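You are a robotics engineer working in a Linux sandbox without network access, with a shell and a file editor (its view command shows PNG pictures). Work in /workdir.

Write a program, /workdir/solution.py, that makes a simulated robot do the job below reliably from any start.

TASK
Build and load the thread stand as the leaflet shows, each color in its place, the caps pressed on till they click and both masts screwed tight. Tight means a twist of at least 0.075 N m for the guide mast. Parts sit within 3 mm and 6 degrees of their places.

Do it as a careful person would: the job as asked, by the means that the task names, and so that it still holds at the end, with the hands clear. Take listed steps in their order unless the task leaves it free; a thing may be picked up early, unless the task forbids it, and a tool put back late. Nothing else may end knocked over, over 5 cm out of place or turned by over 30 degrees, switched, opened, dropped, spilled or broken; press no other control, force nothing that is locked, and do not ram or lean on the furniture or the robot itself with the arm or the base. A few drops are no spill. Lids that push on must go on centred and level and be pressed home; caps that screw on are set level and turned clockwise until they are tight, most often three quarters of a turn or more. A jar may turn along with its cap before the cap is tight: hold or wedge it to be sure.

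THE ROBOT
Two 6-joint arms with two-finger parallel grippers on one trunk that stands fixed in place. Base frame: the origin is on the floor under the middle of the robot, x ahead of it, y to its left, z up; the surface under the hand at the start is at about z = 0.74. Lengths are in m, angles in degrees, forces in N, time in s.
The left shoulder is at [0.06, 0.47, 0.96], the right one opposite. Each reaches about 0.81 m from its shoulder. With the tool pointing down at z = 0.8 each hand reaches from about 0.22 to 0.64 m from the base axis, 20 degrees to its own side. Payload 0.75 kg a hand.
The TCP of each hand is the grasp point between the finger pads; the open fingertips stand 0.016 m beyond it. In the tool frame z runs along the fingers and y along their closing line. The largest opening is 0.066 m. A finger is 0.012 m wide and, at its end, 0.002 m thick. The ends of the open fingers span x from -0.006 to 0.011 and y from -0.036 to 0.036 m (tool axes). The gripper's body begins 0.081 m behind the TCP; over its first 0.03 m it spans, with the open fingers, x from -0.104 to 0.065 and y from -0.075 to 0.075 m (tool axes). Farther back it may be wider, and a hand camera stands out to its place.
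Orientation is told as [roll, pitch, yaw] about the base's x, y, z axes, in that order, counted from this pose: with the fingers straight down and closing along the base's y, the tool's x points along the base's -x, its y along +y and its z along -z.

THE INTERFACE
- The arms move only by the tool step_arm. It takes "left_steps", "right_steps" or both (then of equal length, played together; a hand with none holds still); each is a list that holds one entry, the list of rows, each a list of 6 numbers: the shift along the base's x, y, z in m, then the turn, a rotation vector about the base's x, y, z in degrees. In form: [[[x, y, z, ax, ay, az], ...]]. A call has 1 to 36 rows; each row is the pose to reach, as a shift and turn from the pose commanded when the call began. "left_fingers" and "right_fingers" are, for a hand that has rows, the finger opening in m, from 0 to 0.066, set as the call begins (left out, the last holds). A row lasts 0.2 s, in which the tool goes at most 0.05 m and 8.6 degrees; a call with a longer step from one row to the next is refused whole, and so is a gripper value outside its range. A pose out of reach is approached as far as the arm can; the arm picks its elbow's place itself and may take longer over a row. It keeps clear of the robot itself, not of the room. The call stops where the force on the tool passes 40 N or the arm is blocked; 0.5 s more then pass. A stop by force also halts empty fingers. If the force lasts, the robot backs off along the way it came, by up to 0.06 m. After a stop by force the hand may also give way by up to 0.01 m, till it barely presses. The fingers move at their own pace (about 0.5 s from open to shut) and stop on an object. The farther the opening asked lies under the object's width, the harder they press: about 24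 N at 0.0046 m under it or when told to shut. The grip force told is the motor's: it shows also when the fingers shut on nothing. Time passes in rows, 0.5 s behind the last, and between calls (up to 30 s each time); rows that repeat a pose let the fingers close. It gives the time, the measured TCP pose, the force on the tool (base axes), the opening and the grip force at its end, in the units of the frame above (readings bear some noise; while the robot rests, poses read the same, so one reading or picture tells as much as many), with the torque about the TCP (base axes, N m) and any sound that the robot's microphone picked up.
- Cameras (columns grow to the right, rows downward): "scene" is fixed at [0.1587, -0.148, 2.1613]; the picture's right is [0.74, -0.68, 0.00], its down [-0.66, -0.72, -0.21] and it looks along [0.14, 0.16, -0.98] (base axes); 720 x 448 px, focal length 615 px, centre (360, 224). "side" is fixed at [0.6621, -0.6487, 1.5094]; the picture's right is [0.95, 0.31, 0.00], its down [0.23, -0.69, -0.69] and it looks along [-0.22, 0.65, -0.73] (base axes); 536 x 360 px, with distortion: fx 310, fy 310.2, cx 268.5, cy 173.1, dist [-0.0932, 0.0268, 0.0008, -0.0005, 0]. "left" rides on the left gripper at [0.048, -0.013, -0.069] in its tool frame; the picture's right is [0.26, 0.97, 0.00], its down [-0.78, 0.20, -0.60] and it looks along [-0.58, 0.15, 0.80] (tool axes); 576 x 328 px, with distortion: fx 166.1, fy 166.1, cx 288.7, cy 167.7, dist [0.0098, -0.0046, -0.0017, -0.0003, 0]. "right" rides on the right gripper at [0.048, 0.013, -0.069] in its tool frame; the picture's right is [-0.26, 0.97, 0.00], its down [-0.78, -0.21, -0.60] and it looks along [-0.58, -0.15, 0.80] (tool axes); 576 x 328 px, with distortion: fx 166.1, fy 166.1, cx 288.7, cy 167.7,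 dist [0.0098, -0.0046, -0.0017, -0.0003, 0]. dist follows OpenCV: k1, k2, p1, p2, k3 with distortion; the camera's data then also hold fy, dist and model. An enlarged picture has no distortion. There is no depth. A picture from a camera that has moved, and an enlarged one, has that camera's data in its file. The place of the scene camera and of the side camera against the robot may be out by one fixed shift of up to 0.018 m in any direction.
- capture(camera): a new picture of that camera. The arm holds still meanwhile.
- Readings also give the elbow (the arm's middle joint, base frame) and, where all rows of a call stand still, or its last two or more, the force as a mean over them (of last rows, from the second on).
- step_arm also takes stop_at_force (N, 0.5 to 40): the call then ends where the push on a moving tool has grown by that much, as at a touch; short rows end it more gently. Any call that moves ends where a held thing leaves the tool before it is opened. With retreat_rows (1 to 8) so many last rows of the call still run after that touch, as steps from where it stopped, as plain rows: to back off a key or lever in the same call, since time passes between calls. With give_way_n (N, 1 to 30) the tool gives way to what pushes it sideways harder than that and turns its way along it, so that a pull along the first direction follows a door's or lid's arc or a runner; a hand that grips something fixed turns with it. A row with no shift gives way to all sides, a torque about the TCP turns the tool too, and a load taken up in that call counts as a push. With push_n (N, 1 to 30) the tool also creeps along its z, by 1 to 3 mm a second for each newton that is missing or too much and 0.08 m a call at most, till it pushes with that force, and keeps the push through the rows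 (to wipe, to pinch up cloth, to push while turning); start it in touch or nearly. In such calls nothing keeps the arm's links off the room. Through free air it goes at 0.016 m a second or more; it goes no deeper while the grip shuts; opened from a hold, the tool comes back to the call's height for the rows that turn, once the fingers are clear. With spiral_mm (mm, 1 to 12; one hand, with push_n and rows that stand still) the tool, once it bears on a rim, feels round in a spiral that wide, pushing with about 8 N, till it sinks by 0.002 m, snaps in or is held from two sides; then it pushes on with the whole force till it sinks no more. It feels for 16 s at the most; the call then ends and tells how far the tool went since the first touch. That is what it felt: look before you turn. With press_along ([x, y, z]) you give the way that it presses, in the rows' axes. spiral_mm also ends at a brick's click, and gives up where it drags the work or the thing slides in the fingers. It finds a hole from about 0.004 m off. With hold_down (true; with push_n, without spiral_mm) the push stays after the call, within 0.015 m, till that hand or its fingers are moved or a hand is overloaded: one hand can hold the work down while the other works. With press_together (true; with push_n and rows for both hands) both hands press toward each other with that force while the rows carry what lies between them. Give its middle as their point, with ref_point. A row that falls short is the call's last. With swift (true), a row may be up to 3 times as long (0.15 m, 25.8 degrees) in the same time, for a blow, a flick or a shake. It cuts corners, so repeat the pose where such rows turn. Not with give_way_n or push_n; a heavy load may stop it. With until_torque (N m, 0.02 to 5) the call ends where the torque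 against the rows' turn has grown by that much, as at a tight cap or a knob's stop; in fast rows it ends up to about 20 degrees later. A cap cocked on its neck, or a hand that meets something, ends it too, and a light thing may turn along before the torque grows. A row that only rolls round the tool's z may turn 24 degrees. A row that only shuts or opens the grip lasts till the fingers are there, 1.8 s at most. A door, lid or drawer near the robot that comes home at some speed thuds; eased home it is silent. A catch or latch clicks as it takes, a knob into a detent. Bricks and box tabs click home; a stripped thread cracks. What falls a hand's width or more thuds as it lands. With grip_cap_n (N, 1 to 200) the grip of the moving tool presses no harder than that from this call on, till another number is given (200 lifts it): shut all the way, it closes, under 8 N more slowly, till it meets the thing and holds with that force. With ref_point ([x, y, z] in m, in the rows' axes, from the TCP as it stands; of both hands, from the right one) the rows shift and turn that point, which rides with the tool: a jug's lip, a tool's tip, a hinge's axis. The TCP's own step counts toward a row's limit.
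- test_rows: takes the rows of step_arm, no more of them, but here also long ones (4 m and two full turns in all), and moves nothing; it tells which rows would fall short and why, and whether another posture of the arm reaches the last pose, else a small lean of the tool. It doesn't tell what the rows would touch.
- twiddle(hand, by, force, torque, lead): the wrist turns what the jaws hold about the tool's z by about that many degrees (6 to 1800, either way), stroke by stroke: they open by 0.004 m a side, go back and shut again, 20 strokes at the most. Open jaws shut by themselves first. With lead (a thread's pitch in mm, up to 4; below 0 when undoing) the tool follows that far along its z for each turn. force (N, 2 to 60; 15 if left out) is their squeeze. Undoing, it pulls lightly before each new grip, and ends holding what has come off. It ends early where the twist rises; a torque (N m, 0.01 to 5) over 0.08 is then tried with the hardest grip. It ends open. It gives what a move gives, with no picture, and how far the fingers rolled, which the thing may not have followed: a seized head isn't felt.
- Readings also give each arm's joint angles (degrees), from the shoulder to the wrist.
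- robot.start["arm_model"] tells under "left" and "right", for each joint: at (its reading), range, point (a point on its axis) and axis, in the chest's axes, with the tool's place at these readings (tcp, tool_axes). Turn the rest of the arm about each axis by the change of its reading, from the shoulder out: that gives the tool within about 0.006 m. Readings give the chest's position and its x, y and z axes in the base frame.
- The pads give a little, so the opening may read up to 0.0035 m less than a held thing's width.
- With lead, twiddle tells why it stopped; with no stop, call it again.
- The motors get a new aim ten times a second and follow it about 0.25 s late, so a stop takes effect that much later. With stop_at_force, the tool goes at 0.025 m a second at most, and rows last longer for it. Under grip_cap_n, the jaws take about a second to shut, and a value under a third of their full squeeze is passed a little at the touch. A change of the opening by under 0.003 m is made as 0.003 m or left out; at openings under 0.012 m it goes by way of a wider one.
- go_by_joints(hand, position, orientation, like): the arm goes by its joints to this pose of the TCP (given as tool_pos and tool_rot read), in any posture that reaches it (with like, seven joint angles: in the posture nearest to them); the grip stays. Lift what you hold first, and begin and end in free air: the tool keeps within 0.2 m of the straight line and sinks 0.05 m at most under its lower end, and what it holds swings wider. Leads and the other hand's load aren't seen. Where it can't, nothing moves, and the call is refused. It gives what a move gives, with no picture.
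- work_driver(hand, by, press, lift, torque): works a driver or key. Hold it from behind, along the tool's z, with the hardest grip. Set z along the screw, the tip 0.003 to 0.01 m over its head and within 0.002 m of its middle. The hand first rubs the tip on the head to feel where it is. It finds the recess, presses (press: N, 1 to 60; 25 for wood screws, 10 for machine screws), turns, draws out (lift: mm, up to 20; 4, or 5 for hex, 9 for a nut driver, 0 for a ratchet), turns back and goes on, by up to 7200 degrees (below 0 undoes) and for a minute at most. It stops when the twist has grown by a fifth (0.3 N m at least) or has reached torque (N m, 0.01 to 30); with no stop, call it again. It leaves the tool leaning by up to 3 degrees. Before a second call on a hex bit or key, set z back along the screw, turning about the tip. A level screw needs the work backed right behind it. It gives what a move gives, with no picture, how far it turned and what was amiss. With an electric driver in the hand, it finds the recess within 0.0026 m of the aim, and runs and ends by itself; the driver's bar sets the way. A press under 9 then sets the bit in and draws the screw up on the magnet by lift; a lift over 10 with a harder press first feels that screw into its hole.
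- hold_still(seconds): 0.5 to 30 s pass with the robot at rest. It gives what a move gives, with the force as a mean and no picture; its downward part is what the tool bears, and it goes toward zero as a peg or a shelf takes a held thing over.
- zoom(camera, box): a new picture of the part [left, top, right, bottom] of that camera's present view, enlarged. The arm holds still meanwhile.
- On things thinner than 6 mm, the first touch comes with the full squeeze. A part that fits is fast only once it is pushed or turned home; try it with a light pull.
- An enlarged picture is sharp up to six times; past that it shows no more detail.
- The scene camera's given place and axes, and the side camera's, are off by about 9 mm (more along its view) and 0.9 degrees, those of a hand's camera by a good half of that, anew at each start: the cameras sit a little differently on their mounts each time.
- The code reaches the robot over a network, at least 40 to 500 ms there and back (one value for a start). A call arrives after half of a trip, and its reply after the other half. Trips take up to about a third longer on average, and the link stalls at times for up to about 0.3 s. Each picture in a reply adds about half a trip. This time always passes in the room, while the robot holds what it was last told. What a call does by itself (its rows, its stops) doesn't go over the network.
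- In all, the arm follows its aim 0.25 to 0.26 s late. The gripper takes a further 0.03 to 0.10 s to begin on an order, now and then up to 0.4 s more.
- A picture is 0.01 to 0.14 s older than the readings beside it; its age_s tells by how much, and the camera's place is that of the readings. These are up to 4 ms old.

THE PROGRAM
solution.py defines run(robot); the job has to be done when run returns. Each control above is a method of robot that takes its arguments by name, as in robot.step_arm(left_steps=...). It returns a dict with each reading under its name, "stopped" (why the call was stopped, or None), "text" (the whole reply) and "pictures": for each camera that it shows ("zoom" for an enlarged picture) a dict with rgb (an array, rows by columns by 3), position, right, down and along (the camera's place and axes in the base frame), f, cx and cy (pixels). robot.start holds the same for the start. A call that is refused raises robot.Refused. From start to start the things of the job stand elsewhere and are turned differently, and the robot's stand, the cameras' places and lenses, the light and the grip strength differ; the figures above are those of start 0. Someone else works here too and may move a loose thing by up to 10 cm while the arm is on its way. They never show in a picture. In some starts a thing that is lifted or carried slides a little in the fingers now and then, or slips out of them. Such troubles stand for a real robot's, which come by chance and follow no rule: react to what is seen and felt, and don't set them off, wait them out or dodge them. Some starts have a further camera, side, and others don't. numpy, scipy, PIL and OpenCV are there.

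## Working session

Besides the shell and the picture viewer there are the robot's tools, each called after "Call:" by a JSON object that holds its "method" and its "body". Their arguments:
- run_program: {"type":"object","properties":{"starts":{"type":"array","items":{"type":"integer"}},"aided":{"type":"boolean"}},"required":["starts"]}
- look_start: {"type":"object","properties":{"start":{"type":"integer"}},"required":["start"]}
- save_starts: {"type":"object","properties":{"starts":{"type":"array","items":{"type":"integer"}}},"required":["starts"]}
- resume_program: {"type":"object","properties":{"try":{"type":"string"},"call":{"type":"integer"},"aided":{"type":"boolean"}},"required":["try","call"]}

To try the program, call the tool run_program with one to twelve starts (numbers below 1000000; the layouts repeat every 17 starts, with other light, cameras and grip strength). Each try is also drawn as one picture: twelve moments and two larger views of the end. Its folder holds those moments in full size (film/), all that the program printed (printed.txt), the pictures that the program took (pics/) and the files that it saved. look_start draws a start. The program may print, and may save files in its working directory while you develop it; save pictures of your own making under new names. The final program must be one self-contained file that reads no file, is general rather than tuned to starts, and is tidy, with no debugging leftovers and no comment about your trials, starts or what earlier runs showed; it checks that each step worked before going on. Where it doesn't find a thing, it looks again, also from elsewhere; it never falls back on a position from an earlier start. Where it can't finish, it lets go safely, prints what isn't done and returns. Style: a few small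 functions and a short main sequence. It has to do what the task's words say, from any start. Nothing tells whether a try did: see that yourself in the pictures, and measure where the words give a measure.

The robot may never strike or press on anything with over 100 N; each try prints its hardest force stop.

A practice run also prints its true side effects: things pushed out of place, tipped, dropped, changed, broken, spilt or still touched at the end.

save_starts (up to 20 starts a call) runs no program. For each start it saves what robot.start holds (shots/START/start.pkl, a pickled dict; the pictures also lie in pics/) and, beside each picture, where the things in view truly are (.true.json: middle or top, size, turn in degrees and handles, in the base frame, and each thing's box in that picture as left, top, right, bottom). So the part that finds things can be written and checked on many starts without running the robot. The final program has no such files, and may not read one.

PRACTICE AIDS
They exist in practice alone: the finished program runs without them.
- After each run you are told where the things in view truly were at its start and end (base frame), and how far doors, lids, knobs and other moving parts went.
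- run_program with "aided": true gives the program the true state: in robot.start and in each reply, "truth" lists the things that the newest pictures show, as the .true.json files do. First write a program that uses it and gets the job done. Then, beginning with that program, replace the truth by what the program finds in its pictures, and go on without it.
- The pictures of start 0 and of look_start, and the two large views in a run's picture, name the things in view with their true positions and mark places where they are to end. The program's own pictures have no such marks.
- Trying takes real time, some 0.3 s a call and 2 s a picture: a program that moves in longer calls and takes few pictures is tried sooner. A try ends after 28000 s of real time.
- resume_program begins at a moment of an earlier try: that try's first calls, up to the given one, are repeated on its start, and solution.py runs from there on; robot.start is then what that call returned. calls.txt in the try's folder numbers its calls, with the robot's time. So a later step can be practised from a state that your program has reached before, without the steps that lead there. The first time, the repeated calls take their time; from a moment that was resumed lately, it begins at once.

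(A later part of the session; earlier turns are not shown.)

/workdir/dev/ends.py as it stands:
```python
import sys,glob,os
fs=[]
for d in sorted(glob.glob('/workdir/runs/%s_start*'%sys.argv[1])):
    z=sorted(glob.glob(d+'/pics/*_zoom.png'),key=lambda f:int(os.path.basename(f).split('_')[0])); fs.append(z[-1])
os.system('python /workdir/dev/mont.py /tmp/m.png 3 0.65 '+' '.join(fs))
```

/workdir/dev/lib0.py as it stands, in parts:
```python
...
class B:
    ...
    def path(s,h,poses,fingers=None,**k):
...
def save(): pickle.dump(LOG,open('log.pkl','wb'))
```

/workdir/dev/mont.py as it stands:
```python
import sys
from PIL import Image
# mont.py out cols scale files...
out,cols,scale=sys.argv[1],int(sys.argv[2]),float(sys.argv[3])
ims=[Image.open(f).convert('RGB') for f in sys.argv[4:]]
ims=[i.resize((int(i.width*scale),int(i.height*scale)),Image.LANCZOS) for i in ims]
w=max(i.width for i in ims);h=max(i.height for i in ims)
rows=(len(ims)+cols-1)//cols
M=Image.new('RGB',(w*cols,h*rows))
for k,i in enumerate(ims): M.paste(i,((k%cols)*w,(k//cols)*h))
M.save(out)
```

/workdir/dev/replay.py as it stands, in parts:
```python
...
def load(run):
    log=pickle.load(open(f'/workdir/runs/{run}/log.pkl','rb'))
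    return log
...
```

Call:
{"method": "run_program", "body": {"starts": [204,205,206,207,208,209,210,211,212,213]}}

```text
start 204: the program ran to its end; ended at 1352 s after 821 calls; force stops 0; side effects: none; picture: runs/058_start204/film.png
truly, at the start (base frame, m): thread stand base middle [0.468, 0.061, 0.759], turned -84.0 degrees; cone pin middle [0.533, -0.159, 0.791], turned -104.0 degrees; cone seat middle [0.414, 0.306, 0.756], turned 6.0 degrees; thread cone middle [0.564, 0.338, 0.775], turned 146.0 degrees; cone pin middle [0.521, -0.208, 0.791], turned -104.0 degrees; cone seat middle [0.321, 0.059, 0.756], turned 83.0 degrees; thread cone middle [0.699, 0.26, 0.775], turned -1.0 degrees; cone pin middle [0.508, -0.256, 0.791], turned -104.0 degrees; cone seat middle [0.337, 0.381, 0.756], turned 1.0 degrees; thread cone middle [0.427, 0.394, 0.775], turned 168.0 degrees; spool pin middle [0.478, -0.171, 0.784], turned -104.0 degrees; thread reel middle [0.465, 0.493, 0.765], turned 62.0 degrees; spool pin middle [0.466, -0.22, 0.784], turned -104.0 degrees; thread reel middle [0.348, 0.48, 0.765], turned -20.0 degrees; wound bobbin middle [0.483, -0.37, 0.746], turned 80.0 degrees; thread guide middle [0.64, 0.045, 0.756], turned -89.0 degrees
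truly, at the end (base frame, m): thread stand base middle [0.465, 0.059, 0.759], turned -84.0 degrees; cone pin middle [0.492, 0.133, 0.793], turned -64.0 degrees; cone seat middle [0.5, 0.063, 0.778], turned -25.0 degrees; thread cone middle [0.493, 0.134, 0.801], turned 122.0 degrees; cone pin middle [0.5, 0.063, 0.793], turned -128.0 degrees; cone seat middle [0.508, -0.006, 0.778], turned 63.0 degrees; thread cone middle [0.5, 0.062, 0.801], turned -55.0 degrees; cone pin middle [0.508, -0.006, 0.793], turned -118.0 degrees; cone seat middle [0.493, 0.133, 0.778], turned -20.0 degrees; thread cone middle [0.507, -0.006, 0.801], turned 77.0 degrees; spool pin middle [0.423, 0.124, 0.786], turned -8.0 degrees; thread reel middle [0.423, 0.124, 0.787], turned 9.0 degrees; spool pin middle [0.439, -0.015, 0.786], turned -130.0 degrees; thread reel middle [0.439, -0.014, 0.787], turned -76.0 degrees; wound bobbin middle [0.431, 0.055, 0.768], turned 91.0 degrees; thread guide middle [0.5, 0.064, 0.927], turned -84.0 degrees
Trying again, as the pink reel is not where it was.

start 205: the program ran to its end; ended at 1539 s after 822 calls; force stops 0; side effects: none; picture: runs/058_start205/film.png
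truly, at the start (base frame, m): thread stand base middle [0.468, -0.067, 0.759], turned -86.0 degrees; cone pin middle [0.537, -0.292, 0.791], turned -98.0 degrees; cone seat middle [0.313, -0.073, 0.756], turned 101.0 degrees; thread cone middle [0.563, 0.15, 0.775], turned -128.0 degrees; cone pin middle [0.53, -0.342, 0.791], turned -98.0 degrees; cone seat middle [0.519, 0.311, 0.756], turned -73.0 degrees; thread cone middle [0.392, 0.209, 0.775], turned -57.0 degrees; cone pin middle [0.523, -0.391, 0.791], turned -98.0 degrees; cone seat middle [0.352, 0.389, 0.756], turned 32.0 degrees; thread cone middle [0.701, -0.107, 0.775], turned -55.0 degrees; spool pin middle [0.484, -0.31, 0.784], turned -98.0 degrees; thread reel middle [0.307, 0.097, 0.765], turned 27.0 degrees; spool pin middle [0.477, -0.36, 0.784], turned -98.0 degrees; thread reel middle [0.334, 0.008, 0.765], turned -139.0 degrees; wound bobbin middle [0.405, -0.358, 0.746], turned -63.0 degrees; thread guide middle [0.604, -0.097, 0.756], turned -87.0 degrees
truly, at the end (base frame, m): thread stand base middle [0.465, -0.067, 0.759], turned -86.0 degrees; cone pin middle [0.495, 0.005, 0.793], turned -41.0 degrees; cone seat middle [0.505, -0.134, 0.778], turned 83.0 degrees; thread cone middle [0.494, 0.005, 0.801], turned 171.0 degrees; cone pin middle [0.5, -0.065, 0.793], turned -47.0 degrees; cone seat middle [0.5, -0.065, 0.778], turned -68.0 degrees; thread cone middle [0.5, -0.065, 0.801], turned -67.0 degrees; cone pin middle [0.505, -0.134, 0.793], turned -98.0 degrees; cone seat middle [0.494, 0.005, 0.778], turned -54.0 degrees; thread cone middle [0.506, -0.133, 0.801], turned -64.0 degrees; spool pin middle [0.425, 0.0, 0.786], turned -40.0 degrees; thread reel middle [0.425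, 0.0, 0.787], turned 10.0 degrees; spool pin middle [0.435, -0.139, 0.786], turned -70.0 degrees; thread reel middle [0.435, -0.139, 0.787], turned -150.0 degrees; wound bobbin middle [0.43, -0.07, 0.768], turned -49.0 degrees; thread guide middle [0.5, -0.065, 0.927], turned -86.0 degrees
Trying again, as the seat is not where it was.

start 206: the program ran to its end; ended at 1482 s after 874 calls; force stops 0; side effects: none; picture: runs/058_start206/film.png
truly, at the start (base frame, m): thread stand base middle [0.465, 0.05, 0.759], turned -90.0 degrees; cone pin middle [0.5, -0.17, 0.791], turned -90.0 degrees; cone seat middle [0.321, 0.301, 0.756], turned 116.0 degrees; thread cone middle [0.62, 0.218, 0.775], turned -53.0 degrees; cone pin middle [0.5, -0.22, 0.791], turned -90.0 degrees; cone seat middle [0.418, 0.387, 0.756], turned 137.0 degrees; thread cone middle [0.592, 0.506, 0.775], turned -158.0 degrees; cone pin middle [0.5, -0.27, 0.791], turned -90.0 degrees; cone seat middle [0.407, 0.547, 0.756], turned -123.0 degrees; thread cone middle [0.45, 0.292, 0.775], turned -114.0 degrees; spool pin middle [0.45, -0.195, 0.784], turned -90.0 degrees; thread reel middle [0.318, 0.201, 0.765], turned 161.0 degrees; spool pin middle [0.45, -0.245, 0.784], turned -90.0 degrees; thread reel middle [0.305, 0.106, 0.765], turned 148.0 degrees; wound bobbin middle [0.594, -0.255, 0.746], turned -88.0 degrees; thread guide middle [0.602, -0.007, 0.756], turned -86.0 degrees
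truly, at the end (base frame, m): thread stand base middle [0.462, 0.05, 0.759], turned -89.0 degrees; cone pin middle [0.496, 0.121, 0.793], turned -56.0 degrees; cone seat middle [0.498, -0.019, 0.778], turned 155.0 degrees; thread cone middle [0.498, 0.12, 0.801], turned -102.0 degrees; cone pin middle [0.497, 0.051, 0.793], turned 9.0 degrees; cone seat middle [0.497, 0.051, 0.778], turned 171.0 degrees; thread cone middle [0.498, 0.051, 0.801], turned 135.0 degrees; cone pin middle [0.499, -0.019, 0.793], turned -84.0 degrees; cone seat middle [0.497, 0.121, 0.778], turned 152.0 degrees; thread cone middle [0.499, -0.02, 0.801], turned -77.0 degrees; spool pin middle [0.426, 0.119, 0.786], turned -41.0 degrees; thread reel middle [0.427, 0.12, 0.787], turned 163.0 degrees; spool pin middle [0.429, -0.021, 0.786], turned -69.0 degrees; thread reel middle [0.429, -0.02, 0.787], turned 133.0 degrees; wound bobbin middle [0.428, 0.05, 0.768], turned -33.0 degrees; thread guide middle [0.497, 0.052, 0.927], turned -89.0 degrees
Trying again, as the red cone is not where it was.

start 207: the program ran to its end; ended at 1515 s after 855 calls; force stops 0; side effects: none; picture: runs/058_start207/film.png
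truly, at the start (base frame, m): thread stand base middle [0.473, -0.047, 0.759], turned -90.0 degrees; cone pin middle [0.49, -0.255, 0.791], turned -91.0 degrees; cone seat middle [0.433, 0.23, 0.756], turned 53.0 degrees; thread cone middle [0.36, -0.009, 0.775], turned 11.0 degrees; cone pin middle [0.489, -0.305, 0.791], turned -91.0 degrees; cone seat middle [0.388, 0.34, 0.756], turned -22.0 degrees; thread cone middle [0.582, 0.299, 0.775], turned 3.0 degrees; cone pin middle [0.489, -0.355, 0.791], turned -91.0 degrees; cone seat middle [0.309, 0.239, 0.756], turned -41.0 degrees; thread cone middle [0.46, 0.435, 0.775], turned 47.0 degrees; spool pin middle [0.44, -0.28, 0.784], turned -91.0 degrees; thread reel middle [0.515, 0.296, 0.765], turned -108.0 degrees; spool pin middle [0.439, -0.33, 0.784], turned -91.0 degrees; thread reel middle [0.343, 0.165, 0.765], turned 139.0 degrees; wound bobbin middle [0.317, -0.355, 0.746], turned -176.0 degrees; thread guide middle [0.616, -0.02, 0.756], turned -78.0 degrees
truly, at the end (base frame, m): thread stand base middle [0.469, -0.046, 0.759], turned -88.0 degrees; cone pin middle [0.502, 0.026, 0.793], turned 6.0 degrees; cone seat middle [0.506, -0.114, 0.778], turned 2.0 degrees; thread cone middle [0.502, 0.025, 0.801], turned 21.0 degrees; cone pin middle [0.504, -0.044, 0.793], turned -35.0 degrees; cone seat middle [0.502, 0.025, 0.778], turned -84.0 degrees; thread cone middle [0.504, -0.045, 0.801], turned -77.0 degrees; cone pin middle [0.507, -0.114, 0.793], turned -43.0 degrees; cone seat middle [0.504, -0.044, 0.778], turned -2.0 degrees; thread cone middle [0.507, -0.114, 0.801], turned -41.0 degrees; spool pin middle [0.432, 0.023, 0.786], turned -27.0 degrees; thread reel middle [0.432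, 0.023, 0.787], turned -105.0 degrees; spool pin middle [0.437, -0.117, 0.786], turned -75.0 degrees; thread reel middle [0.437, -0.117, 0.787], turned 103.0 degrees; wound bobbin middle [0.434, -0.047, 0.768], turned -159.0 degrees; thread guide middle [0.504, -0.044, 0.927], turned -88.0 degrees

start 208: the program ran to its end; ended at 679 s after 459 calls; force stops 0; side effects: none; picture: runs/058_start208/film.png
truly, at the start (base frame, m): thread stand base middle [0.475, -0.008, 0.759], turned 89.0 degrees; cone pin middle [0.503, -0.231, 0.791], turned -95.0 degrees; cone seat middle [0.324, -0.126, 0.756], turned 158.0 degrees; thread cone middle [0.35, 0.432, 0.775], turned -129.0 degrees; cone pin middle [0.498, -0.28, 0.791], turned -95.0 degrees; cone seat middle [0.56, 0.476, 0.756], turned -155.0 degrees; thread cone middle [0.515, 0.274, 0.775], turned -5.0 degrees; cone pin middle [0.494, -0.33, 0.791], turned -95.0 degrees; cone seat middle [0.302, 0.201, 0.756], turned -23.0 degrees; thread cone middle [0.386, 0.29, 0.775], turned -9.0 degrees; spool pin middle [0.451, -0.251, 0.784], turned -95.0 degrees; thread reel middle [0.581, 0.391, 0.765], turned -177.0 degrees; spool pin middle [0.447, -0.301, 0.784], turned -95.0 degrees; thread reel middle [0.584, 0.18, 0.765], turned -104.0 degrees; wound bobbin middle [0.675, -0.215, 0.746], turned 77.0 degrees; thread guide middle [0.617, -0.019, 0.756], turned -80.0 degrees
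truly, at the end (base frame, m): thread stand base middle [0.475, -0.008, 0.759], turned 89.0 degrees; cone pin middle [0.441, 0.063, 0.793], turned -37.0 degrees; cone seat middle [0.439, -0.077, 0.778], turned 152.0 degrees; thread cone middle [0.438, -0.077, 0.801], turned -160.0 degrees; cone pin middle [0.441, -0.008, 0.793], turned -25.0 degrees; cone seat middle [0.441, 0.063, 0.778], turned 155.0 degrees; thread cone middle [0.442, -0.007, 0.801], turned -66.0 degrees; cone pin middle [0.439, -0.077, 0.793], turned -57.0 degrees; cone seat middle [0.441, -0.008, 0.778], turned 35.0 degrees; thread cone middle [0.348, 0.112, 0.758], turned 65.0 degrees; spool pin middle [0.451, -0.251, 0.784], turned -95.0 degrees; thread reel middle [0.581, 0.391, 0.765], turned -177.0 degrees; spool pin middle [0.447, -0.301, 0.784], turned -95.0 degrees; thread reel middle [0.584, 0.18, 0.765], turned -104.0 degrees; wound bobbin middle [0.675, -0.215, 0.746], turned 77.0 degrees; thread guide middle [0.617, -0.019, 0.756], turned -80.0 degrees
Trying again, as the left arm was held up (stopped in row 6 (left hand): the held thing left the tool; the commanded pose is now the measured one).
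Giving up, as the blue cone does not get to its place. Not in place: guide, cap, cap, blue cone, green reel, pink reel, mast, mast, bobbin, spool pin, spool pin.

start 209: the program ran to its end; ended at 1452 s after 877 calls; force stops 0; side effects: none; picture: runs/058_start209/film.png
truly, at the start (base frame, m): thread stand base middle [0.47, -0.112, 0.759], turned -90.0 degrees; cone pin middle [0.49, -0.344, 0.791], turned -92.0 degrees; cone seat middle [0.389, 0.142, 0.756], turned -122.0 degrees; thread cone middle [0.651, 0.109, 0.775], turned 107.0 degrees; cone pin middle [0.489, -0.394, 0.791], turned -92.0 degrees; cone seat middle [0.351, 0.22, 0.756], turned 94.0 degrees; thread cone middle [0.499, 0.18, 0.775], turned 117.0 degrees; cone pin middle [0.487, -0.444, 0.791], turned -92.0 degrees; cone seat middle [0.565, 0.304, 0.756], turned 52.0 degrees; thread cone middle [0.467, 0.095, 0.775], turned 151.0 degrees; spool pin middle [0.44, -0.367, 0.784], turned -92.0 degrees; thread reel middle [0.312, 0.357, 0.765], turned 6.0 degrees; spool pin middle [0.438, -0.417, 0.784], turned -92.0 degrees; thread reel middle [0.615, 0.206, 0.765], turned 52.0 degrees; wound bobbin middle [0.686, -0.35, 0.746], turned 55.0 degrees; thread guide middle [0.616, -0.084, 0.756], turned -105.0 degrees
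truly, at the end (base frame, m): thread stand base middle [0.466, -0.109, 0.759], turned -89.0 degrees; cone pin middle [0.499, -0.038, 0.793], turned -30.0 degrees; cone seat middle [0.503, -0.178, 0.778], turned -165.0 degrees; thread cone middle [0.5, -0.038, 0.801], turned 76.0 degrees; cone pin middle [0.501, -0.108, 0.793], turned -17.0 degrees; cone seat middle [0.502, -0.108, 0.778], turned 87.0 degrees; thread cone middle [0.502, -0.108, 0.801], turned 71.0 degrees; cone pin middle [0.503, -0.178, 0.793], turned -44.0 degrees; cone seat middle [0.5, -0.038, 0.778], turned 61.0 degrees; thread cone middle [0.504, -0.179, 0.801], turned -177.0 degrees; spool pin middle [0.43, -0.04, 0.786], turned -62.0 degrees; thread reel middle [0.43, -0.04, 0.787], turned 29.0 degrees; spool pin middle [0.433, -0.18, 0.786], turned -79.0 degrees; thread reel middle [0.433, -0.18, 0.787], turned 20.0 degrees; wound bobbin middle [0.432, -0.11, 0.768], turned 41.0 degrees; thread guide middle [0.501, -0.109, 0.927], turned -89.0 degrees
Trying again, as the seat or its place is not where it was.

start 210: the program ran to its end; ended at 1439 s after 869 calls; force stops 0; side effects: none; picture: runs/058_start210/film.png
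truly, at the start (base frame, m): thread stand base middle [0.471, -0.091, 0.759], turned -87.0 degrees; cone pin middle [0.443, -0.293, 0.791], turned -73.0 degrees; cone seat middle [0.333, 0.167, 0.756], turned -47.0 degrees; thread cone middle [0.715, 0.135, 0.775], turned -92.0 degrees; cone pin middle [0.458, -0.341, 0.791], turned -73.0 degrees; cone seat middle [0.314, 0.026, 0.756], turned -49.0 degrees; thread cone middle [0.565, 0.257, 0.775], turned -136.0 degrees; cone pin middle [0.472, -0.389, 0.791], turned -73.0 degrees; cone seat middle [0.489, 0.392, 0.756], turned 170.0 degrees; thread cone middle [0.352, 0.333, 0.775], turned -111.0 degrees; spool pin middle [0.403, -0.331, 0.784], turned -73.0 degrees; thread reel middle [0.634, 0.131, 0.765], turned -159.0 degrees; spool pin middle [0.417, -0.379, 0.784], turned -73.0 degrees; thread reel middle [0.357, -0.175, 0.765], turned -83.0 degrees; wound bobbin middle [0.296, -0.139, 0.746], turned -19.0 degrees; thread guide middle [0.604, -0.09, 0.756], turned -91.0 degrees
truly, at the end (base frame, m): thread stand base middle [0.465, -0.093, 0.759], turned -88.0 degrees; cone pin middle [0.498, -0.022, 0.793], turned -3.0 degrees; cone seat middle [0.5, -0.092, 0.778], turned -112.0 degrees; thread cone middle [0.497, -0.023, 0.801], turned -138.0 degrees; cone pin middle [0.5, -0.092, 0.793], turned -37.0 degrees; cone seat middle [0.502, -0.162, 0.778], turned -75.0 degrees; thread cone middle [0.501, -0.092, 0.801], turned 149.0 degrees; cone pin middle [0.502, -0.162, 0.793], turned -44.0 degrees; cone seat middle [0.498, -0.022, 0.778], turned 135.0 degrees; thread cone middle [0.503, -0.161, 0.801], turned -145.0 degrees; spool pin middle [0.428, -0.025, 0.786], turned -16.0 degrees; thread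 reel middle [0.428, -0.025, 0.787], turned 162.0 degrees; spool pin middle [0.432, -0.164, 0.786], turned -71.0 degrees; thread reel middle [0.432, -0.164, 0.787], turned -79.0 degrees; wound bobbin middle [0.43, -0.094, 0.768], turned -44.0 degrees; thread guide middle [0.5, -0.093, 0.927], turned -88.0 degrees
Trying again, as the blue cone is not where it was.

start 211: the program ran to its end; ended at 1599 s after 843 calls; force stops 0; side effects: none; picture: runs/058_start211/film.png
truly, at the start (base frame, m): thread stand base middle [0.47, 0.038, 0.759], turned -96.0 degrees; cone pin middle [0.535, -0.167, 0.791], turned -83.0 degrees; cone seat middle [0.619, 0.351, 0.756], turned 0.0 degrees; thread cone middle [0.314, 0.063, 0.775], turned -85.0 degrees; cone pin middle [0.541, -0.217, 0.791], turned -83.0 degrees; cone seat middle [0.385, 0.331, 0.756], turned -37.0 degrees; thread cone middle [0.338, 0.203, 0.775], turned -59.0 degrees; cone pin middle [0.547, -0.267, 0.791], turned -83.0 degrees; cone seat middle [0.352, 0.477, 0.756], turned 51.0 degrees; thread cone middle [0.527, 0.265, 0.775], turned 176.0 degrees; spool pin middle [0.488, -0.198, 0.784], turned -83.0 degrees; thread reel middle [0.709, 0.215, 0.765], turned 89.0 degrees; spool pin middle [0.495, -0.248, 0.784], turned -83.0 degrees; thread reel middle [0.624, 0.242, 0.765], turned 55.0 degrees; wound bobbin middle [0.453, -0.425, 0.746], turned 140.0 degrees; thread guide middle [0.641, -0.033, 0.756], turned -100.0 degrees
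truly, at the end (base frame, m): thread stand base middle [0.469, 0.042, 0.759], turned -94.0 degrees; cone pin middle [0.51, 0.108, 0.793], turned 12.0 degrees; cone seat middle [0.504, 0.039, 0.778], turned -19.0 degrees; thread cone middle [0.51, 0.108, 0.801], turned -88.0 degrees; cone pin middle [0.504, 0.039, 0.793], turned -46.0 degrees; cone seat middle [0.499, -0.031, 0.778], turned -42.0 degrees; thread cone middle [0.505, 0.038, 0.801], turned -4.0 degrees; cone pin middle [0.499, -0.031, 0.793], turned -23.0 degrees; cone seat middle [0.51, 0.108, 0.778], turned -16.0 degrees; thread cone middle [0.5, -0.031, 0.801], turned 134.0 degrees; spool pin middle [0.44, 0.114, 0.786], turned -46.0 degrees; thread reel middle [0.44, 0.114, 0.787], turned 128.0 degrees; spool pin middle [0.429, -0.026, 0.786], turned -64.0 degrees; thread reel middle [0.429, -0.026, 0.787], turned 28.0 degrees; wound bobbin middle [0.435, 0.044, 0.768], turned 138.0 degrees; thread guide middle [0.504, 0.039, 0.927], turned -94.0 degrees
Trying again, as the seat is not where it was.

start 212: the program ran to its end; ended at 1726 s after 946 calls; force stops 0; side effects: none; picture: runs/058_start212/film.png
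truly, at the start (base frame, m): thread stand base middle [0.475, -0.112, 0.759], turned -89.0 degrees; cone pin middle [0.504, -0.313, 0.791], turned -91.0 degrees; cone seat middle [0.322, 0.061, 0.756], turned -141.0 degrees; thread cone middle [0.347, -0.083, 0.775], turned 138.0 degrees; cone pin middle [0.503, -0.363, 0.791], turned -91.0 degrees; cone seat middle [0.405, 0.36, 0.756], turned 118.0 degrees; thread cone middle [0.429, 0.118, 0.775], turned 162.0 degrees; cone pin middle [0.502, -0.413, 0.791], turned -91.0 degrees; cone seat middle [0.354, 0.14, 0.756], turned 63.0 degrees; thread cone middle [0.308, 0.265, 0.775], turned -35.0 degrees; spool pin middle [0.454, -0.337, 0.784], turned -91.0 degrees; thread reel middle [0.542, 0.247, 0.765], turned -25.0 degrees; spool pin middle [0.453, -0.387, 0.784], turned -91.0 degrees; thread reel middle [0.518, 0.093, 0.765], turned -133.0 degrees; wound bobbin middle [0.46, -0.469, 0.746], turned 147.0 degrees; thread guide middle [0.598, -0.085, 0.756], turned -92.0 degrees
truly, at the end (base frame, m): thread stand base middle [0.471, -0.111, 0.759], turned -89.0 degrees; cone pin middle [0.504, -0.04, 0.793], turned -57.0 degrees; cone seat middle [0.508, -0.179, 0.778], turned -178.0 degrees; thread cone middle [0.504, -0.041, 0.801], turned 138.0 degrees; cone pin middle [0.506, -0.11, 0.793], turned -44.0 degrees; cone seat middle [0.504, -0.04, 0.778], turned 58.0 degrees; thread cone middle [0.506, -0.11, 0.801], turned 119.0 degrees; cone pin middle [0.507, -0.18, 0.793], turned -44.0 degrees; cone seat middle [0.506, -0.11, 0.778], turned 13.0 degrees; thread cone middle [0.509, -0.18, 0.801], turned -40.0 degrees; spool pin middle [0.434, -0.042, 0.786], turned -43.0 degrees; thread reel middle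 [0.434, -0.042, 0.787], turned -52.0 degrees; spool pin middle [0.437, -0.181, 0.786], turned -61.0 degrees; thread reel middle [0.438, -0.182, 0.787], turned -123.0 degrees; wound bobbin middle [0.436, -0.112, 0.768], turned 140.0 degrees; thread guide middle [0.506, -0.11, 0.927], turned -89.0 degrees

start 213: the program ran to its end; ended at 1433 s after 855 calls; force stops 0; side effects: none; picture: runs/058_start213/film.png
truly, at the start (base frame, m): thread stand base middle [0.476, -0.072, 0.759], turned -93.0 degrees; cone pin middle [0.5, -0.27, 0.791], turned -90.0 degrees; cone seat middle [0.374, 0.132, 0.756], turned 113.0 degrees; thread cone middle [0.512, 0.202, 0.775], turned 17.0 degrees; cone pin middle [0.5, -0.32, 0.791], turned -90.0 degrees; cone seat middle [0.338, 0.296, 0.756], turned 121.0 degrees; thread cone middle [0.359, 0.38, 0.775], turned 17.0 degrees; cone pin middle [0.5, -0.37, 0.791], turned -90.0 degrees; cone seat middle [0.63, 0.296, 0.756], turned -163.0 degrees; thread cone middle [0.422, 0.225, 0.775], turned -41.0 degrees; spool pin middle [0.45, -0.295, 0.784], turned -90.0 degrees; thread reel middle [0.323, 0.201, 0.765], turned 3.0 degrees; spool pin middle [0.45, -0.345, 0.784], turned -90.0 degrees; thread reel middle [0.45, 0.314, 0.765], turned 121.0 degrees; wound bobbin middle [0.334, -0.292, 0.746], turned 152.0 degrees; thread guide middle [0.62, -0.111, 0.756], turned -94.0 degrees
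truly, at the end (base frame, m): thread stand base middle [0.47, -0.072, 0.759], turned -95.0 degrees; cone pin middle [0.51, -0.005, 0.793], turned -67.0 degrees; cone seat middle [0.499, -0.144, 0.778], turned 65.0 degrees; thread cone middle [0.509, -0.004, 0.801], turned 42.0 degrees; cone pin middle [0.505, -0.075, 0.793], turned -42.0 degrees; cone seat middle [0.51, -0.005, 0.778], turned 64.0 degrees; thread cone middle [0.506, -0.076, 0.801], turned 49.0 degrees; cone pin middle [0.499, -0.144, 0.793], turned -54.0 degrees; cone seat middle [0.505, -0.075, 0.778], turned 158.0 degrees; thread cone middle [0.5, -0.144, 0.801], turned -98.0 degrees; spool pin middle [0.441, 0.001, 0.786], turned -44.0 degrees; thread reel middle [0.441, 0.0, 0.787], turned 21.0 degrees; spool pin middle [0.429, -0.139, 0.786], turned -80.0 degrees; thread reel middle [0.43, -0.139, 0.787], turned 79.0 degrees; wound bobbin middle [0.435, -0.069, 0.768], turned 88.0 degrees; thread guide middle [0.505, -0.075, 0.927], turned -95.0 degrees
```

```bash
cd /workdir; cmp solution.py dev/final_056.py && echo same; python dev/ends.py 058; awk '$2>430' runs/058_start208/calls.txt | awk '{printf "%s:%s%s ", $1, int($2), substr($4,1,1)}'
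```

```text
same
306:430s 307:430z 308:432s 309:434s 310:435s 311:435z 312:442s 313:442z 314:444s 315:444z 316:446s 317:446z 318:449s 319:450s 320:451z 321:456s 322:456z 323:458s 324:458z 325:460s 326:462s 327:463s 328:463z 329:469s 330:469z 331:471s 332:471z 333:473s 334:474z 335:476s 336:477s 337:477z 338:483s 339:483z 340:486s 341:486z 342:488s 343:489s 344:491s 345:491z 346:496s 347:496z 348:499s 349:499z 350:501s 351:501z 352:503s 353:505s 354:505z 355:510s 356:510z 357:512s 358:512z 359:514s 360:516s 361:518s 362:518z 363:525s 364:525z 365:527s 366:527z 367:529s 368:529z 369:531s 370:533s 371:533z 372:539s 373:539z 374:542s 375:542z 376:544s 377:545s 378:547s 379:547z 380:552s 381:552z 382:555s 383:555z 384:557s 385:557z 386:559s 387:561s 388:561z 389:567s 390:567z 391:569s 392:569z 393:571s 394:573s 395:574s 396:575z 397:580s 398:580z 399:583s 400:583z 401:585s 402:585z 403:587s 404:589s 405:589z 406:595s 407:595z 408:597s 409:597z 410:599s 411:601s 412:603s 413:603z 414:608s 415:608z 416:611s 417:611z 418:613s 419:613z 420:615s 421:617s 422:617z 423:622s 424:622z 425:625s 426:625z 427:627s 428:628s 429:630s 430:630z 431:636s 432:636z 433:639s 434:639z 435:641s 436:641z 437:643s 438:645s 439:645z 440:650s 441:651z 442:653s 443:653z 444:655s 445:657s 446:658s 447:658z 448:662s 449:662z 450:665s 451:665z 452:667s 453:667z 454:669s 455:671s 456:671z 457:674s 458:676g 459:678s 
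```

View /tmp/m.png

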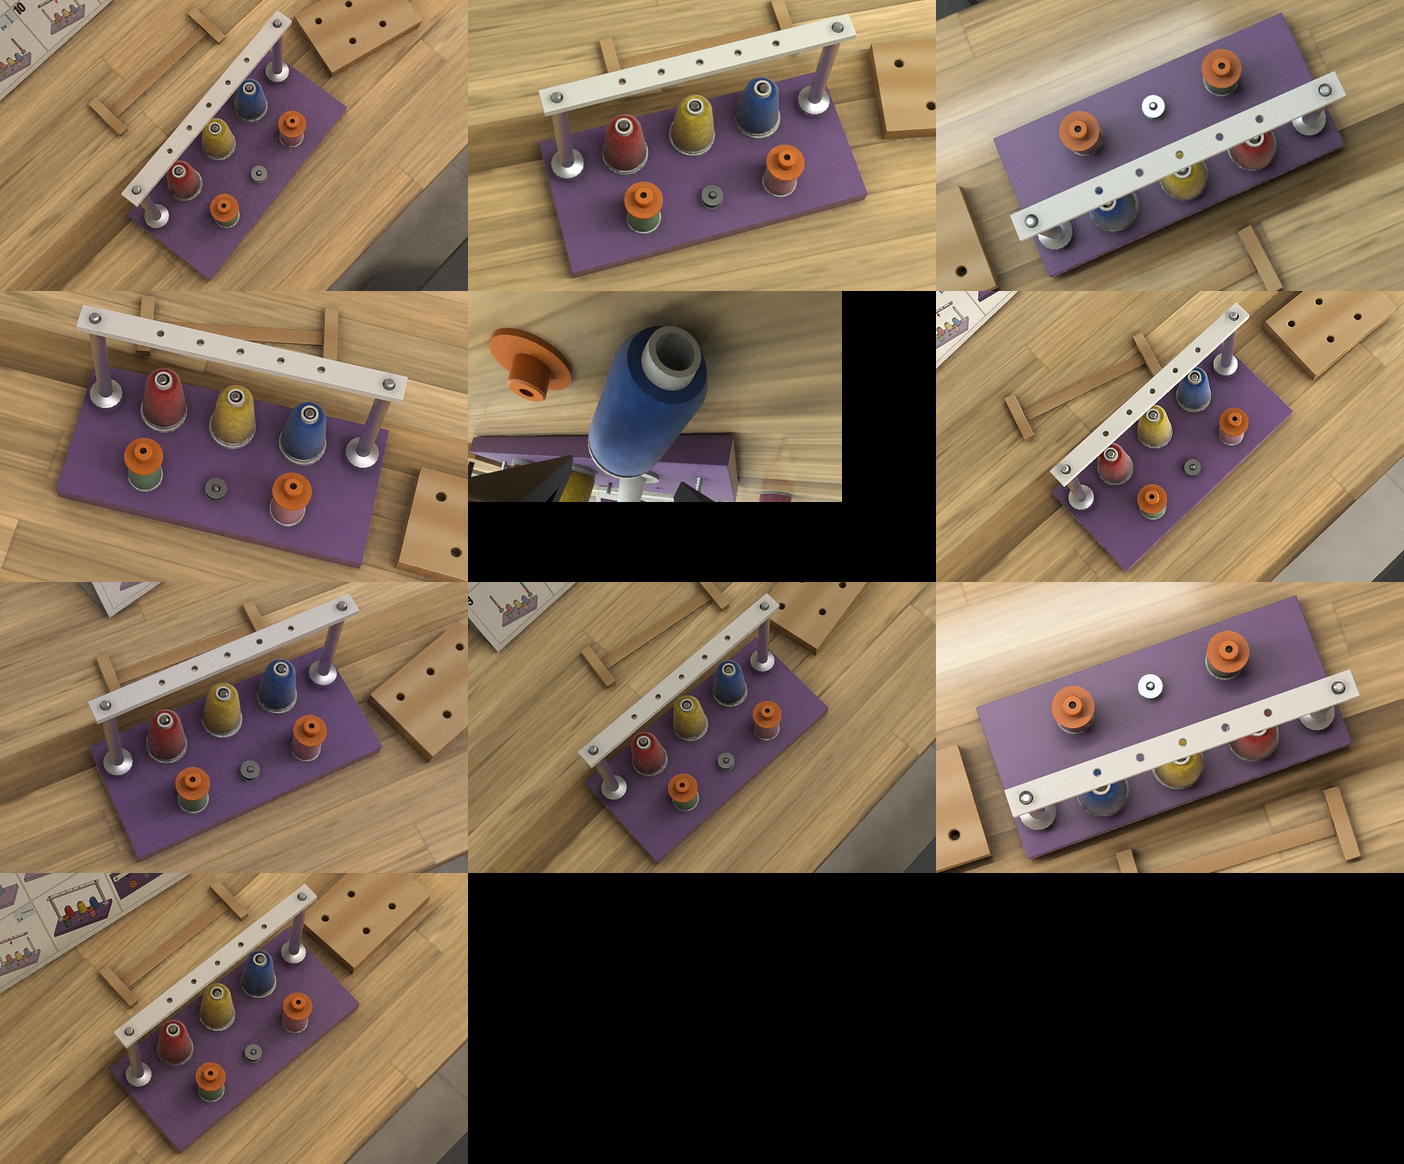

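View /workdir/runs/058_start208/film.png

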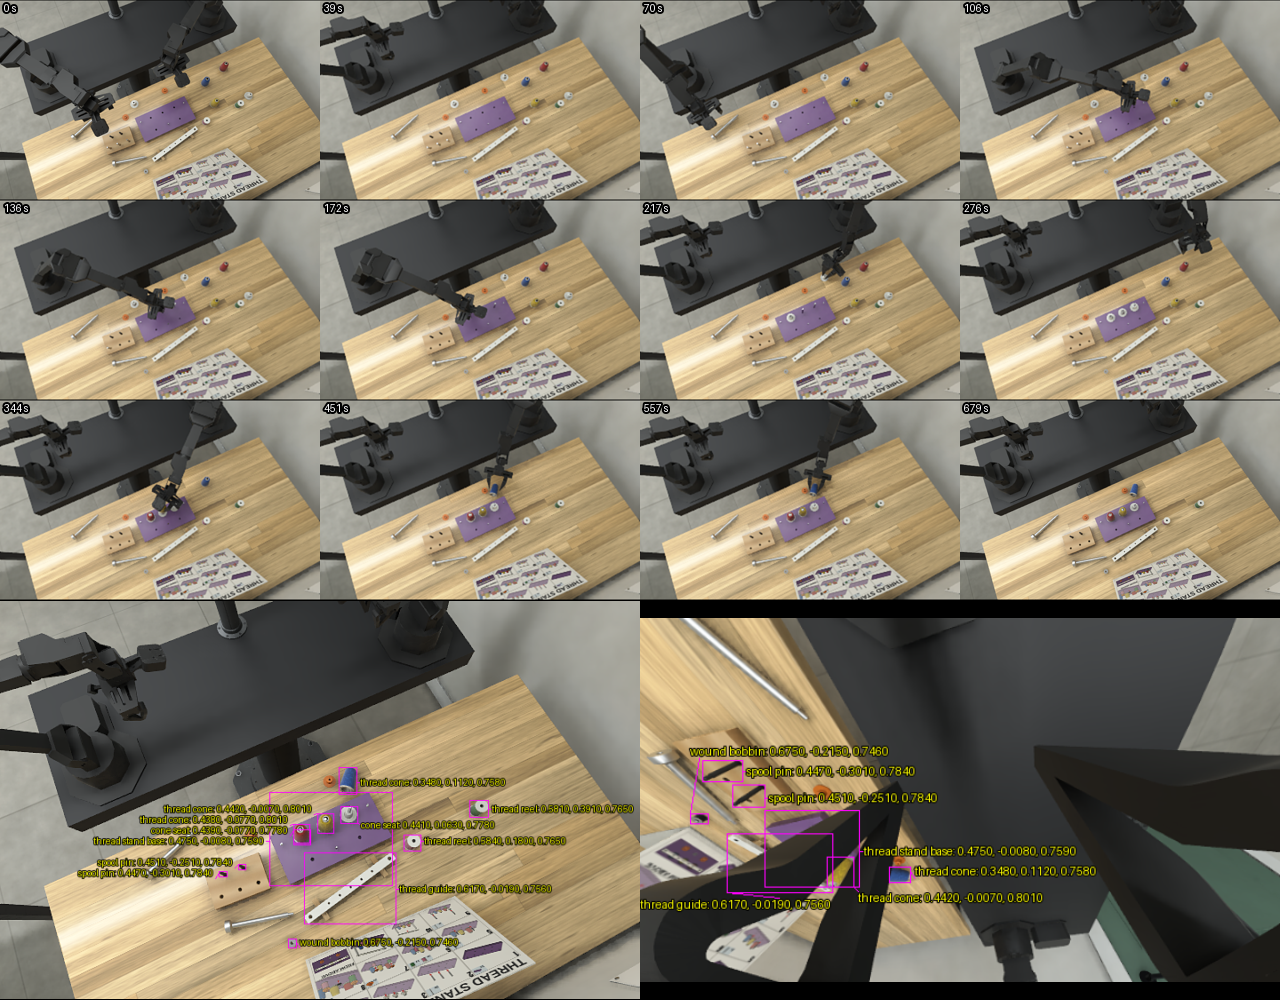

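```bash
cd /workdir; cat /tmp/cases.py | cut -c1-220 | head -70; cat /tmp/why.py; python - <<'E'
import glob,os,json
from PIL import Image, ImageDraw
f=sorted(glob.glob('runs/058_start208/pics/*_zoom.png'),key=lambda p:int(os.path.basename(p).split('_')[0]))
z=[int(l.split()[0]) for l in open('runs/058_start208/calls.txt') if 'zoom' in l]
m=dict(zip(z,f)); cs=[c for c in z if c>=296][:30]
W=Image.new('RGB',(5*320,6*182))
for i,c in enumerate(cs):
    im=Image.open(m[c]).resize((320,182)); j=json.load(open(m[c][:-4]+'.json'))
    ImageDraw.Draw(im).text((3,3),f"{c} {j.get('position')}\n{j.get('along')}",fill='yellow'); W.paste(im,(i%5*320,i//5*182))
W.save('/tmp/m2.png')
E
```

```text
import sys; sys.path.insert(0,'/workdir/dev')
from replay import *
np.set_printoptions(precision=3,suppress=True)
CASES={'177':('051_start177/ck_343','spool pin'),'180':('051_start180/ck_117','cone pin'),'182':('051_start182/ck_699','cap'),'179':('051_start179/ck_955','guide'),'178':('051_start178/ck_206','seat')}
def case(k):
    f,kind=CASES[k]
    rig,_=restore(None,f'/workdir/runs/{f}.pkl'); w=rig.world
    ts=[t for t in w.all(kind) if not t.carrier and not t.done]
    th=([t for t in ts if not is_standing(w.pose(t))] or ts)[0]
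    return rig,w,th
def draw(w,th,extra=()):
    im=np.full((420,520,3),255,np.uint8); c=w.pose(th)[:2,3]
    px=lambda p:(np.c_[260-(p[:,1]-c[1])*1000,210-(p[:,0]-c[0])*1000]).astype(int)
    for p in px(w.table_points()): cv2.circle(im,tuple(map(int,p)),1,(200,200,200),-1)
    for t in sorted(w.things,key=lambda t:t is th):
        if w.is_lost(t): continue
        for s in [s for s in t.shape.surfaces if len(s)]:
            P=put(w.pose(t),s); h=int(np.clip((P[:,2].max()-TABLE)*1400,0,255))
            cv2.polylines(im,[cv2.convexHull(px(P).astype(np.int32))],True,(0,0,255) if t is th else (255-h,h//2,0),1)
    for P in extra:
        for p in px(P): cv2.circle(im,tuple(map(int,p)),1,(0,160,0),-1)
    return im
if __name__=='__main__':
    ims=[]
    for k in ('177','180','182','179'):
        rig,w,th=case(k); print(k,th,w.pose(th)[:3,3],w.pose(th)[:3,2]); ims.append(draw(w,th))
    cv2.imwrite('/tmp/a.png',np.vstack([np.hstack(ims[:2]),np.hstack(ims[2:])]))
import sys; sys.path.insert(0,'/tmp')
from cases import *
from collections import Counter
def why(w,th,holds):
    P=Planner(w,th); pose=w.pose(th); C=Counter(); best=[]
    for h in holds:
        tools=pose@P.turns@h.grip
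        c=h.cost+8*tools[:,2,1]**2; s=strains(w,h.hand,tools,HOVER)
        low=(tools[:,2,:3]@P.corners.T).min(1)+tools[:,2,3]
        for i in np.argsort(c+s)[:4]:
            if not np.isfinite(s[i]): C['reach']+=1; continue
            if low[i]<TABLE-.5*MM: C['table']+=1; continue
            pts=arm_points(w,h.hand,w.joints(h.hand,tools[i]),P.body)
            gaps={str(t):clearance(pts+10*UP*0,[(t.shape,put(w.pose(t),t.shape.middle),inv(w.pose(t)))]) if True else 0 for t in w.things if t is not th and not w.is_lost(t) and norm((w.pose(t)-pose)[:2,3])<.3}
            floor=pts[:,2].min()-TABLE+2*MM
            gaps={k:g for k,g in gaps.items() if g<min(floor-1e-6,1.5*MM)}
            if gaps:
                C[' '.join(sorted(gaps))]+=1; best.append((min(gaps.values())/MM,h.hand,round(float(c[i]+s[i]),1),list(gaps)))
            else: C['ok' if np.isfinite(P.crowding(h.hand,tools[i],HOVER)) else 'way']+=1
    print(C.most_common(9)); print(sorted(best)[::-1][:4])
if __name__=='__main__':
  for k in sys.argv[1:]:
    rig,w,th=case(k); print(k,th,len(Planner(w,th).starts()))
    why(w,th,grips(th.kind,not is_standing(w.pose(th))))
```

View /tmp/m2.png

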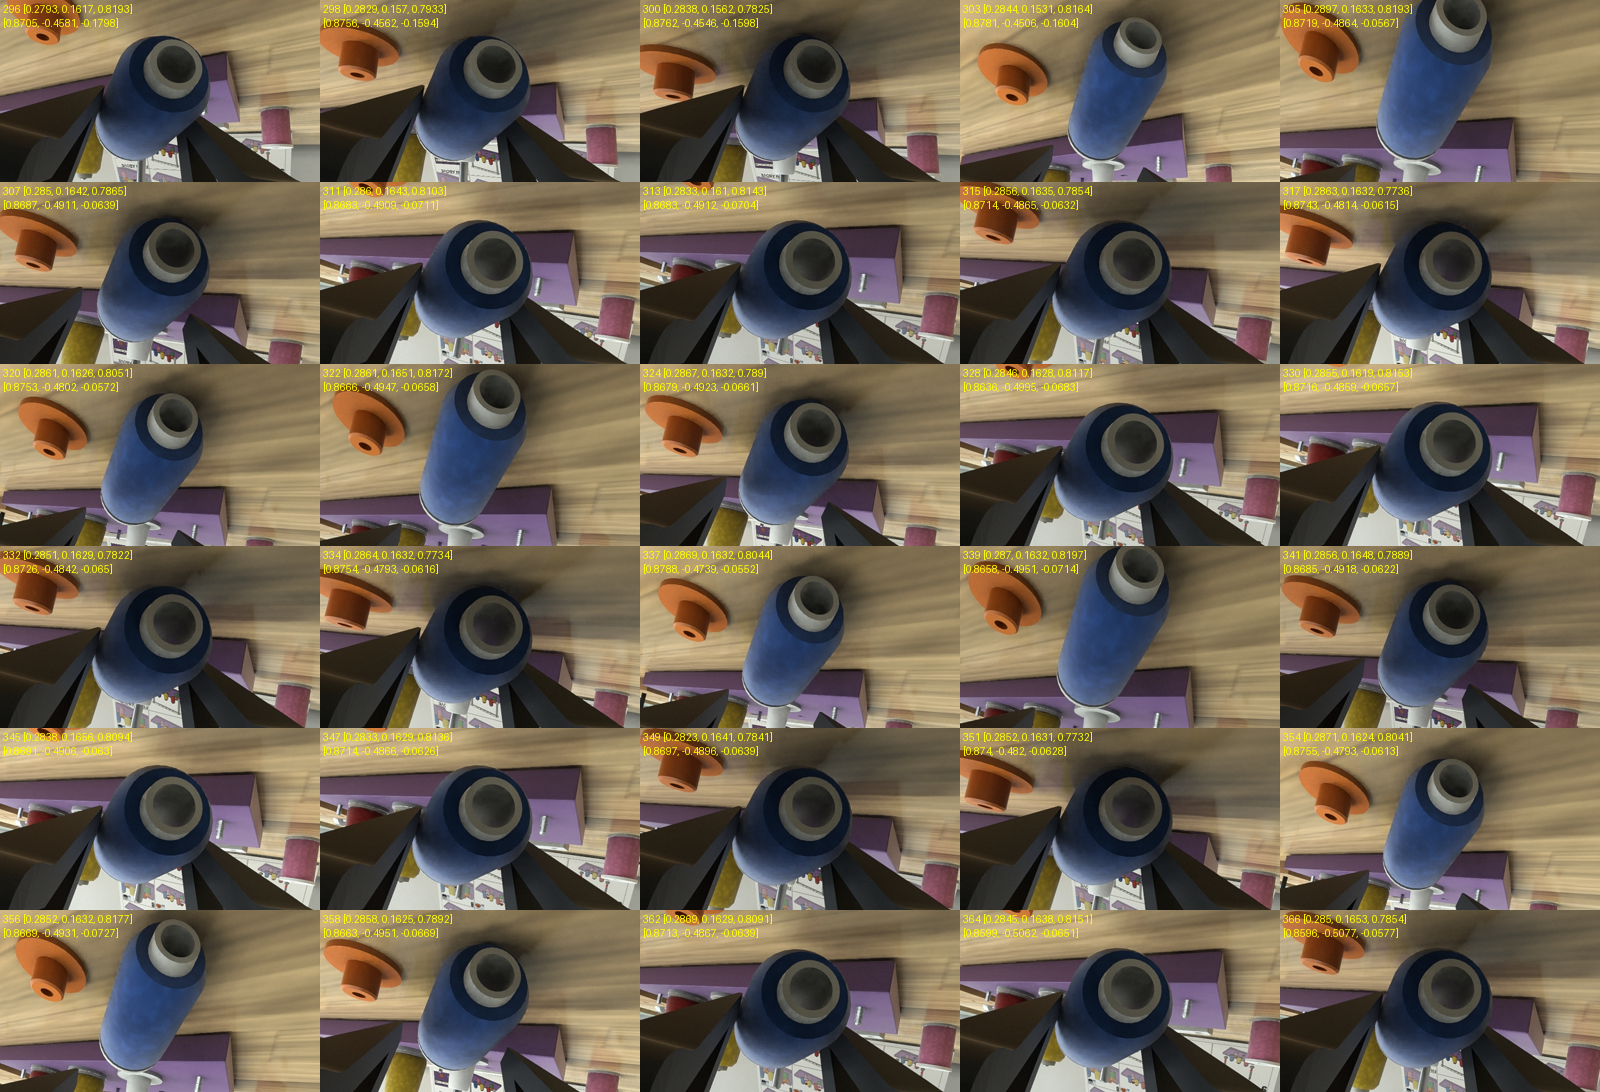

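```bash
cd /workdir; python dev/build.py core; cmp solution.py dev/final_056.py && echo same; cat dev/plan_cone.py | cut -c1-240; echo ----; cat dev/plan_all.py | cut -c1-240; echo ----; cat dev/build.py; grep -n "def leaning" -A6 src/*.py; grep -n "def is_lying" -B1 -A6 src/*.py;  grep -n "def is_standing\|def has_fallen" -A4 src/*.py
```

```text
same
import sys; sys.path.insert(0,'/workdir/dev')
from plan_all import *
core = sys.modules['core']
h = int(sys.argv[1]); core.GRIPS['cone'] = (h, 2 * (21.6 - (h - 3.8) * 5.1 / 55.8), 54)
for n in range(17):
    w = world_of(n); base = w.all('base')[0]; pins = w.all('cone pin'); line = []
    for p, s, xy in zip(pins, w.all('seat'), CONE_HOLES):
        w.reset(p, Site(base, xy, 21, 8).pose(w)); w.reset(s, Site(p, (0, 0), 90, 13).pose(w))
    for t, p in zip(w.all('cone'), (pins[2], pins[0], pins[1])):
        site = Site(p, (0, 0), 90, 17); legs = []
        for leg in range(3):
            try: hold, stop = Planner(w, t).next_leg(site)
            except Failed: legs.append('FAIL'); break
            legs.append('%s%.0f:%.1f' % (hold.hand[0], np.arccos(-hold.grip[2, 2]) / DEG, hold.cost))
            w.reset(t, hold.tools[-1] @ inv(hold.grip))
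            if stop is site: break
        w.reset(t, site.pose(w)); line.append('>'.join(legs))
    print(n, *line)
----
import sys; sys.path.insert(0,'/workdir/dev')
from core import *
import itertools
def world_of(n):
    L,table=pickle.load(open('/workdir/dev/layout%d.pkl'%n,'rb')); w=World(np.eye(4)); w.table=table
    for h in SIDE: w.q[h]=parked(h); w.width[h]=.066
    for k,T in L: w.add(k,T)
    w.add('rests', w.pose(w.all('guide')[0]))
    for kind, holes in BLOCK_HOLES.items():
        for xy in holes: w.add(kind, frame(np.r_[xy, 6] * MM), w.all('block')[0])
    return w
def nearest(w,kind,s): return min([t for t in w.all(kind) if not t.done],key=lambda t:norm(offset(w,t,s)))
def go(w,thing,site,out):
    for leg in range(3):
        t0=time.time()
        try: hold,stop=Planner(w,thing).next_leg(site)
        except Failed as e: out.append('**%s FAIL %s**'%(thing.kind,TR.get('why'))); break
        cost,hand,grip=hold.cost,hold.hand,hold.grip
        tilt=np.arctan2(grip[0,2],-grip[2,2])/DEG if thing.kind!='guide' else np.arccos(-grip[2,2])/DEG
        if thing.kind!='guide' and grip[1,1]*np.sign(grip[0,2])<0: tilt=-abs(tilt)
        p=put(grip,PAD)/MM
        if cost>7 or ("pin" in thing.kind and cost>2.5) or stop is not site or leg or thing.kind in('mast','guide'): out.append('%s%s%.0f'%(thing.kind[0]+thing.kind[-1] if leg==0 else '>',hand[0].upper(),tilt)+('@%.0f'%p[2] if thing.kind=='
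        w.reset(thing,hold.tools[-1]@inv(hold.grip)); roll=np.arcsin(hold.tools[0][2,1])/DEG
        if abs(roll)>3: out[-1:]=[''.join(out[-1:])+'r%.0f'%roll]
        if stop is site: break
    w.reset(thing,site.pose(w)); thing.done=True
if __name__=='__main__':
  for n in map(int,sys.argv[1:]):
    w=world_of(n); base=w.all('base')[0]; out=[]; t0=time.time()
    def each(kind,sites):
        r=[]
        for s in sites: t=nearest(w,kind,s) if kind not in('cone','reel') else [t for t in w.all(kind) if not t.done][0]; go(w,t,s,out); r.append(t)
        return r
    far=lambda xys:sorted(xys,key=lambda xy:-put(w.pose(base),np.r_[xy,0]*MM)[1])
    pins=each('cone pin',[Site(base,xy,21,8) for xy in far(CONE_HOLES)])
    each('seat',[Site(p,(0,0),90,13) for p in pins[::-1]]); each('cone',[Site(p,(0,0),90,17) for p in pins[::-1]])
    pins=each('spool pin',[Site(base,xy,21,8) for xy in far(SPOOL_HOLES)])
    each('reel',[Site(p,(0,0),76,13) for p in pins[::-1]]); each('cap',[Site(p,(0,0),76,65) for p in pins])
    each('bobbin',[Site(base,BOBBIN_STUD,38,21,8)]); each('mast',[Site(base,xy,35,21) for xy in far(MAST_STUDS)])
    each('guide',[Site(base,(35,0),195,181)])
    print(n,'%.0fs'%(time.time()-t0),' '.join(out).replace(' >','>'),flush=True)
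----
import sys, glob, re
"build.py [test.py | final]: joins src/*.py into solution.py (and dev/core.py for offline use)"
src = ''.join(open(f).read() for f in sorted(glob.glob('/workdir/src/*.py')))
arg = sys.argv[1] if len(sys.argv) > 1 else None
tr = open('/workdir/dev/trace.py').read()
open('/workdir/dev/core.py', 'w').write(src + tr)
if arg == 'final':
    out = ''.join(l for l in src.splitlines(True) if not l.rstrip().endswith('# DEV')).rstrip() + '\n'
    out = re.sub(r'\n{4,}', '\n\n\n', out)
elif arg == 'core':
    sys.exit()
else:
    out = src + tr + (open(arg).read() if arg else '') + '\nrun = spied(run)\n'
compile(out, 'solution.py', 'exec')
open('/workdir/solution.py', 'w').write(out)
print(len(out.splitlines()), 'lines')
src/30_kinematics.py:63:def leaning(heading, tilt):
src/30_kinematics.py-64-    """The tool's axes when it leans by tilt from straight down toward the heading."""
src/30_kinematics.py-65-    return about(2, heading) @ about(1, -tilt) @ DOWN
src/30_kinematics.py-66-
src/30_kinematics.py-67-
src/30_kinematics.py-68-def bearing(hand, p):
src/30_kinematics.py-69-    return np.arctan2(p[1] - SHOULDER[hand][1], p[0] - SHOULDER[hand][0])
src/50_world.py-119-
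src/50_world.py:120:    def is_lying(self, thing):
src/50_world.py-121-        return not is_standing(self.pose(thing))
src/50_world.py-122-
src/50_world.py-123-    def lost(self, kind):
src/50_world.py-124-        return [t for t in self.all(kind) if not t.carrier and self.is_lost(t)]
src/50_world.py-125-
src/50_world.py-126-    def hand_over(self, thing, carrier, move=np.eye(4)):
src/10_geometry.py:67:def is_standing(T):
src/10_geometry.py-68-    return T[2, 2] > 0.7
src/10_geometry.py-69-
src/10_geometry.py-70-
src/10_geometry.py-71-def jacobian(f, x, columns=None, step=1e-5):
--
src/50_world.py:19:def has_fallen(kind, pose):
src/50_world.py-20-    return kind != 'mast' and not is_standing(pose)
src/50_world.py-21-
src/50_world.py-22-
src/50_world.py-23-class Thing:
```

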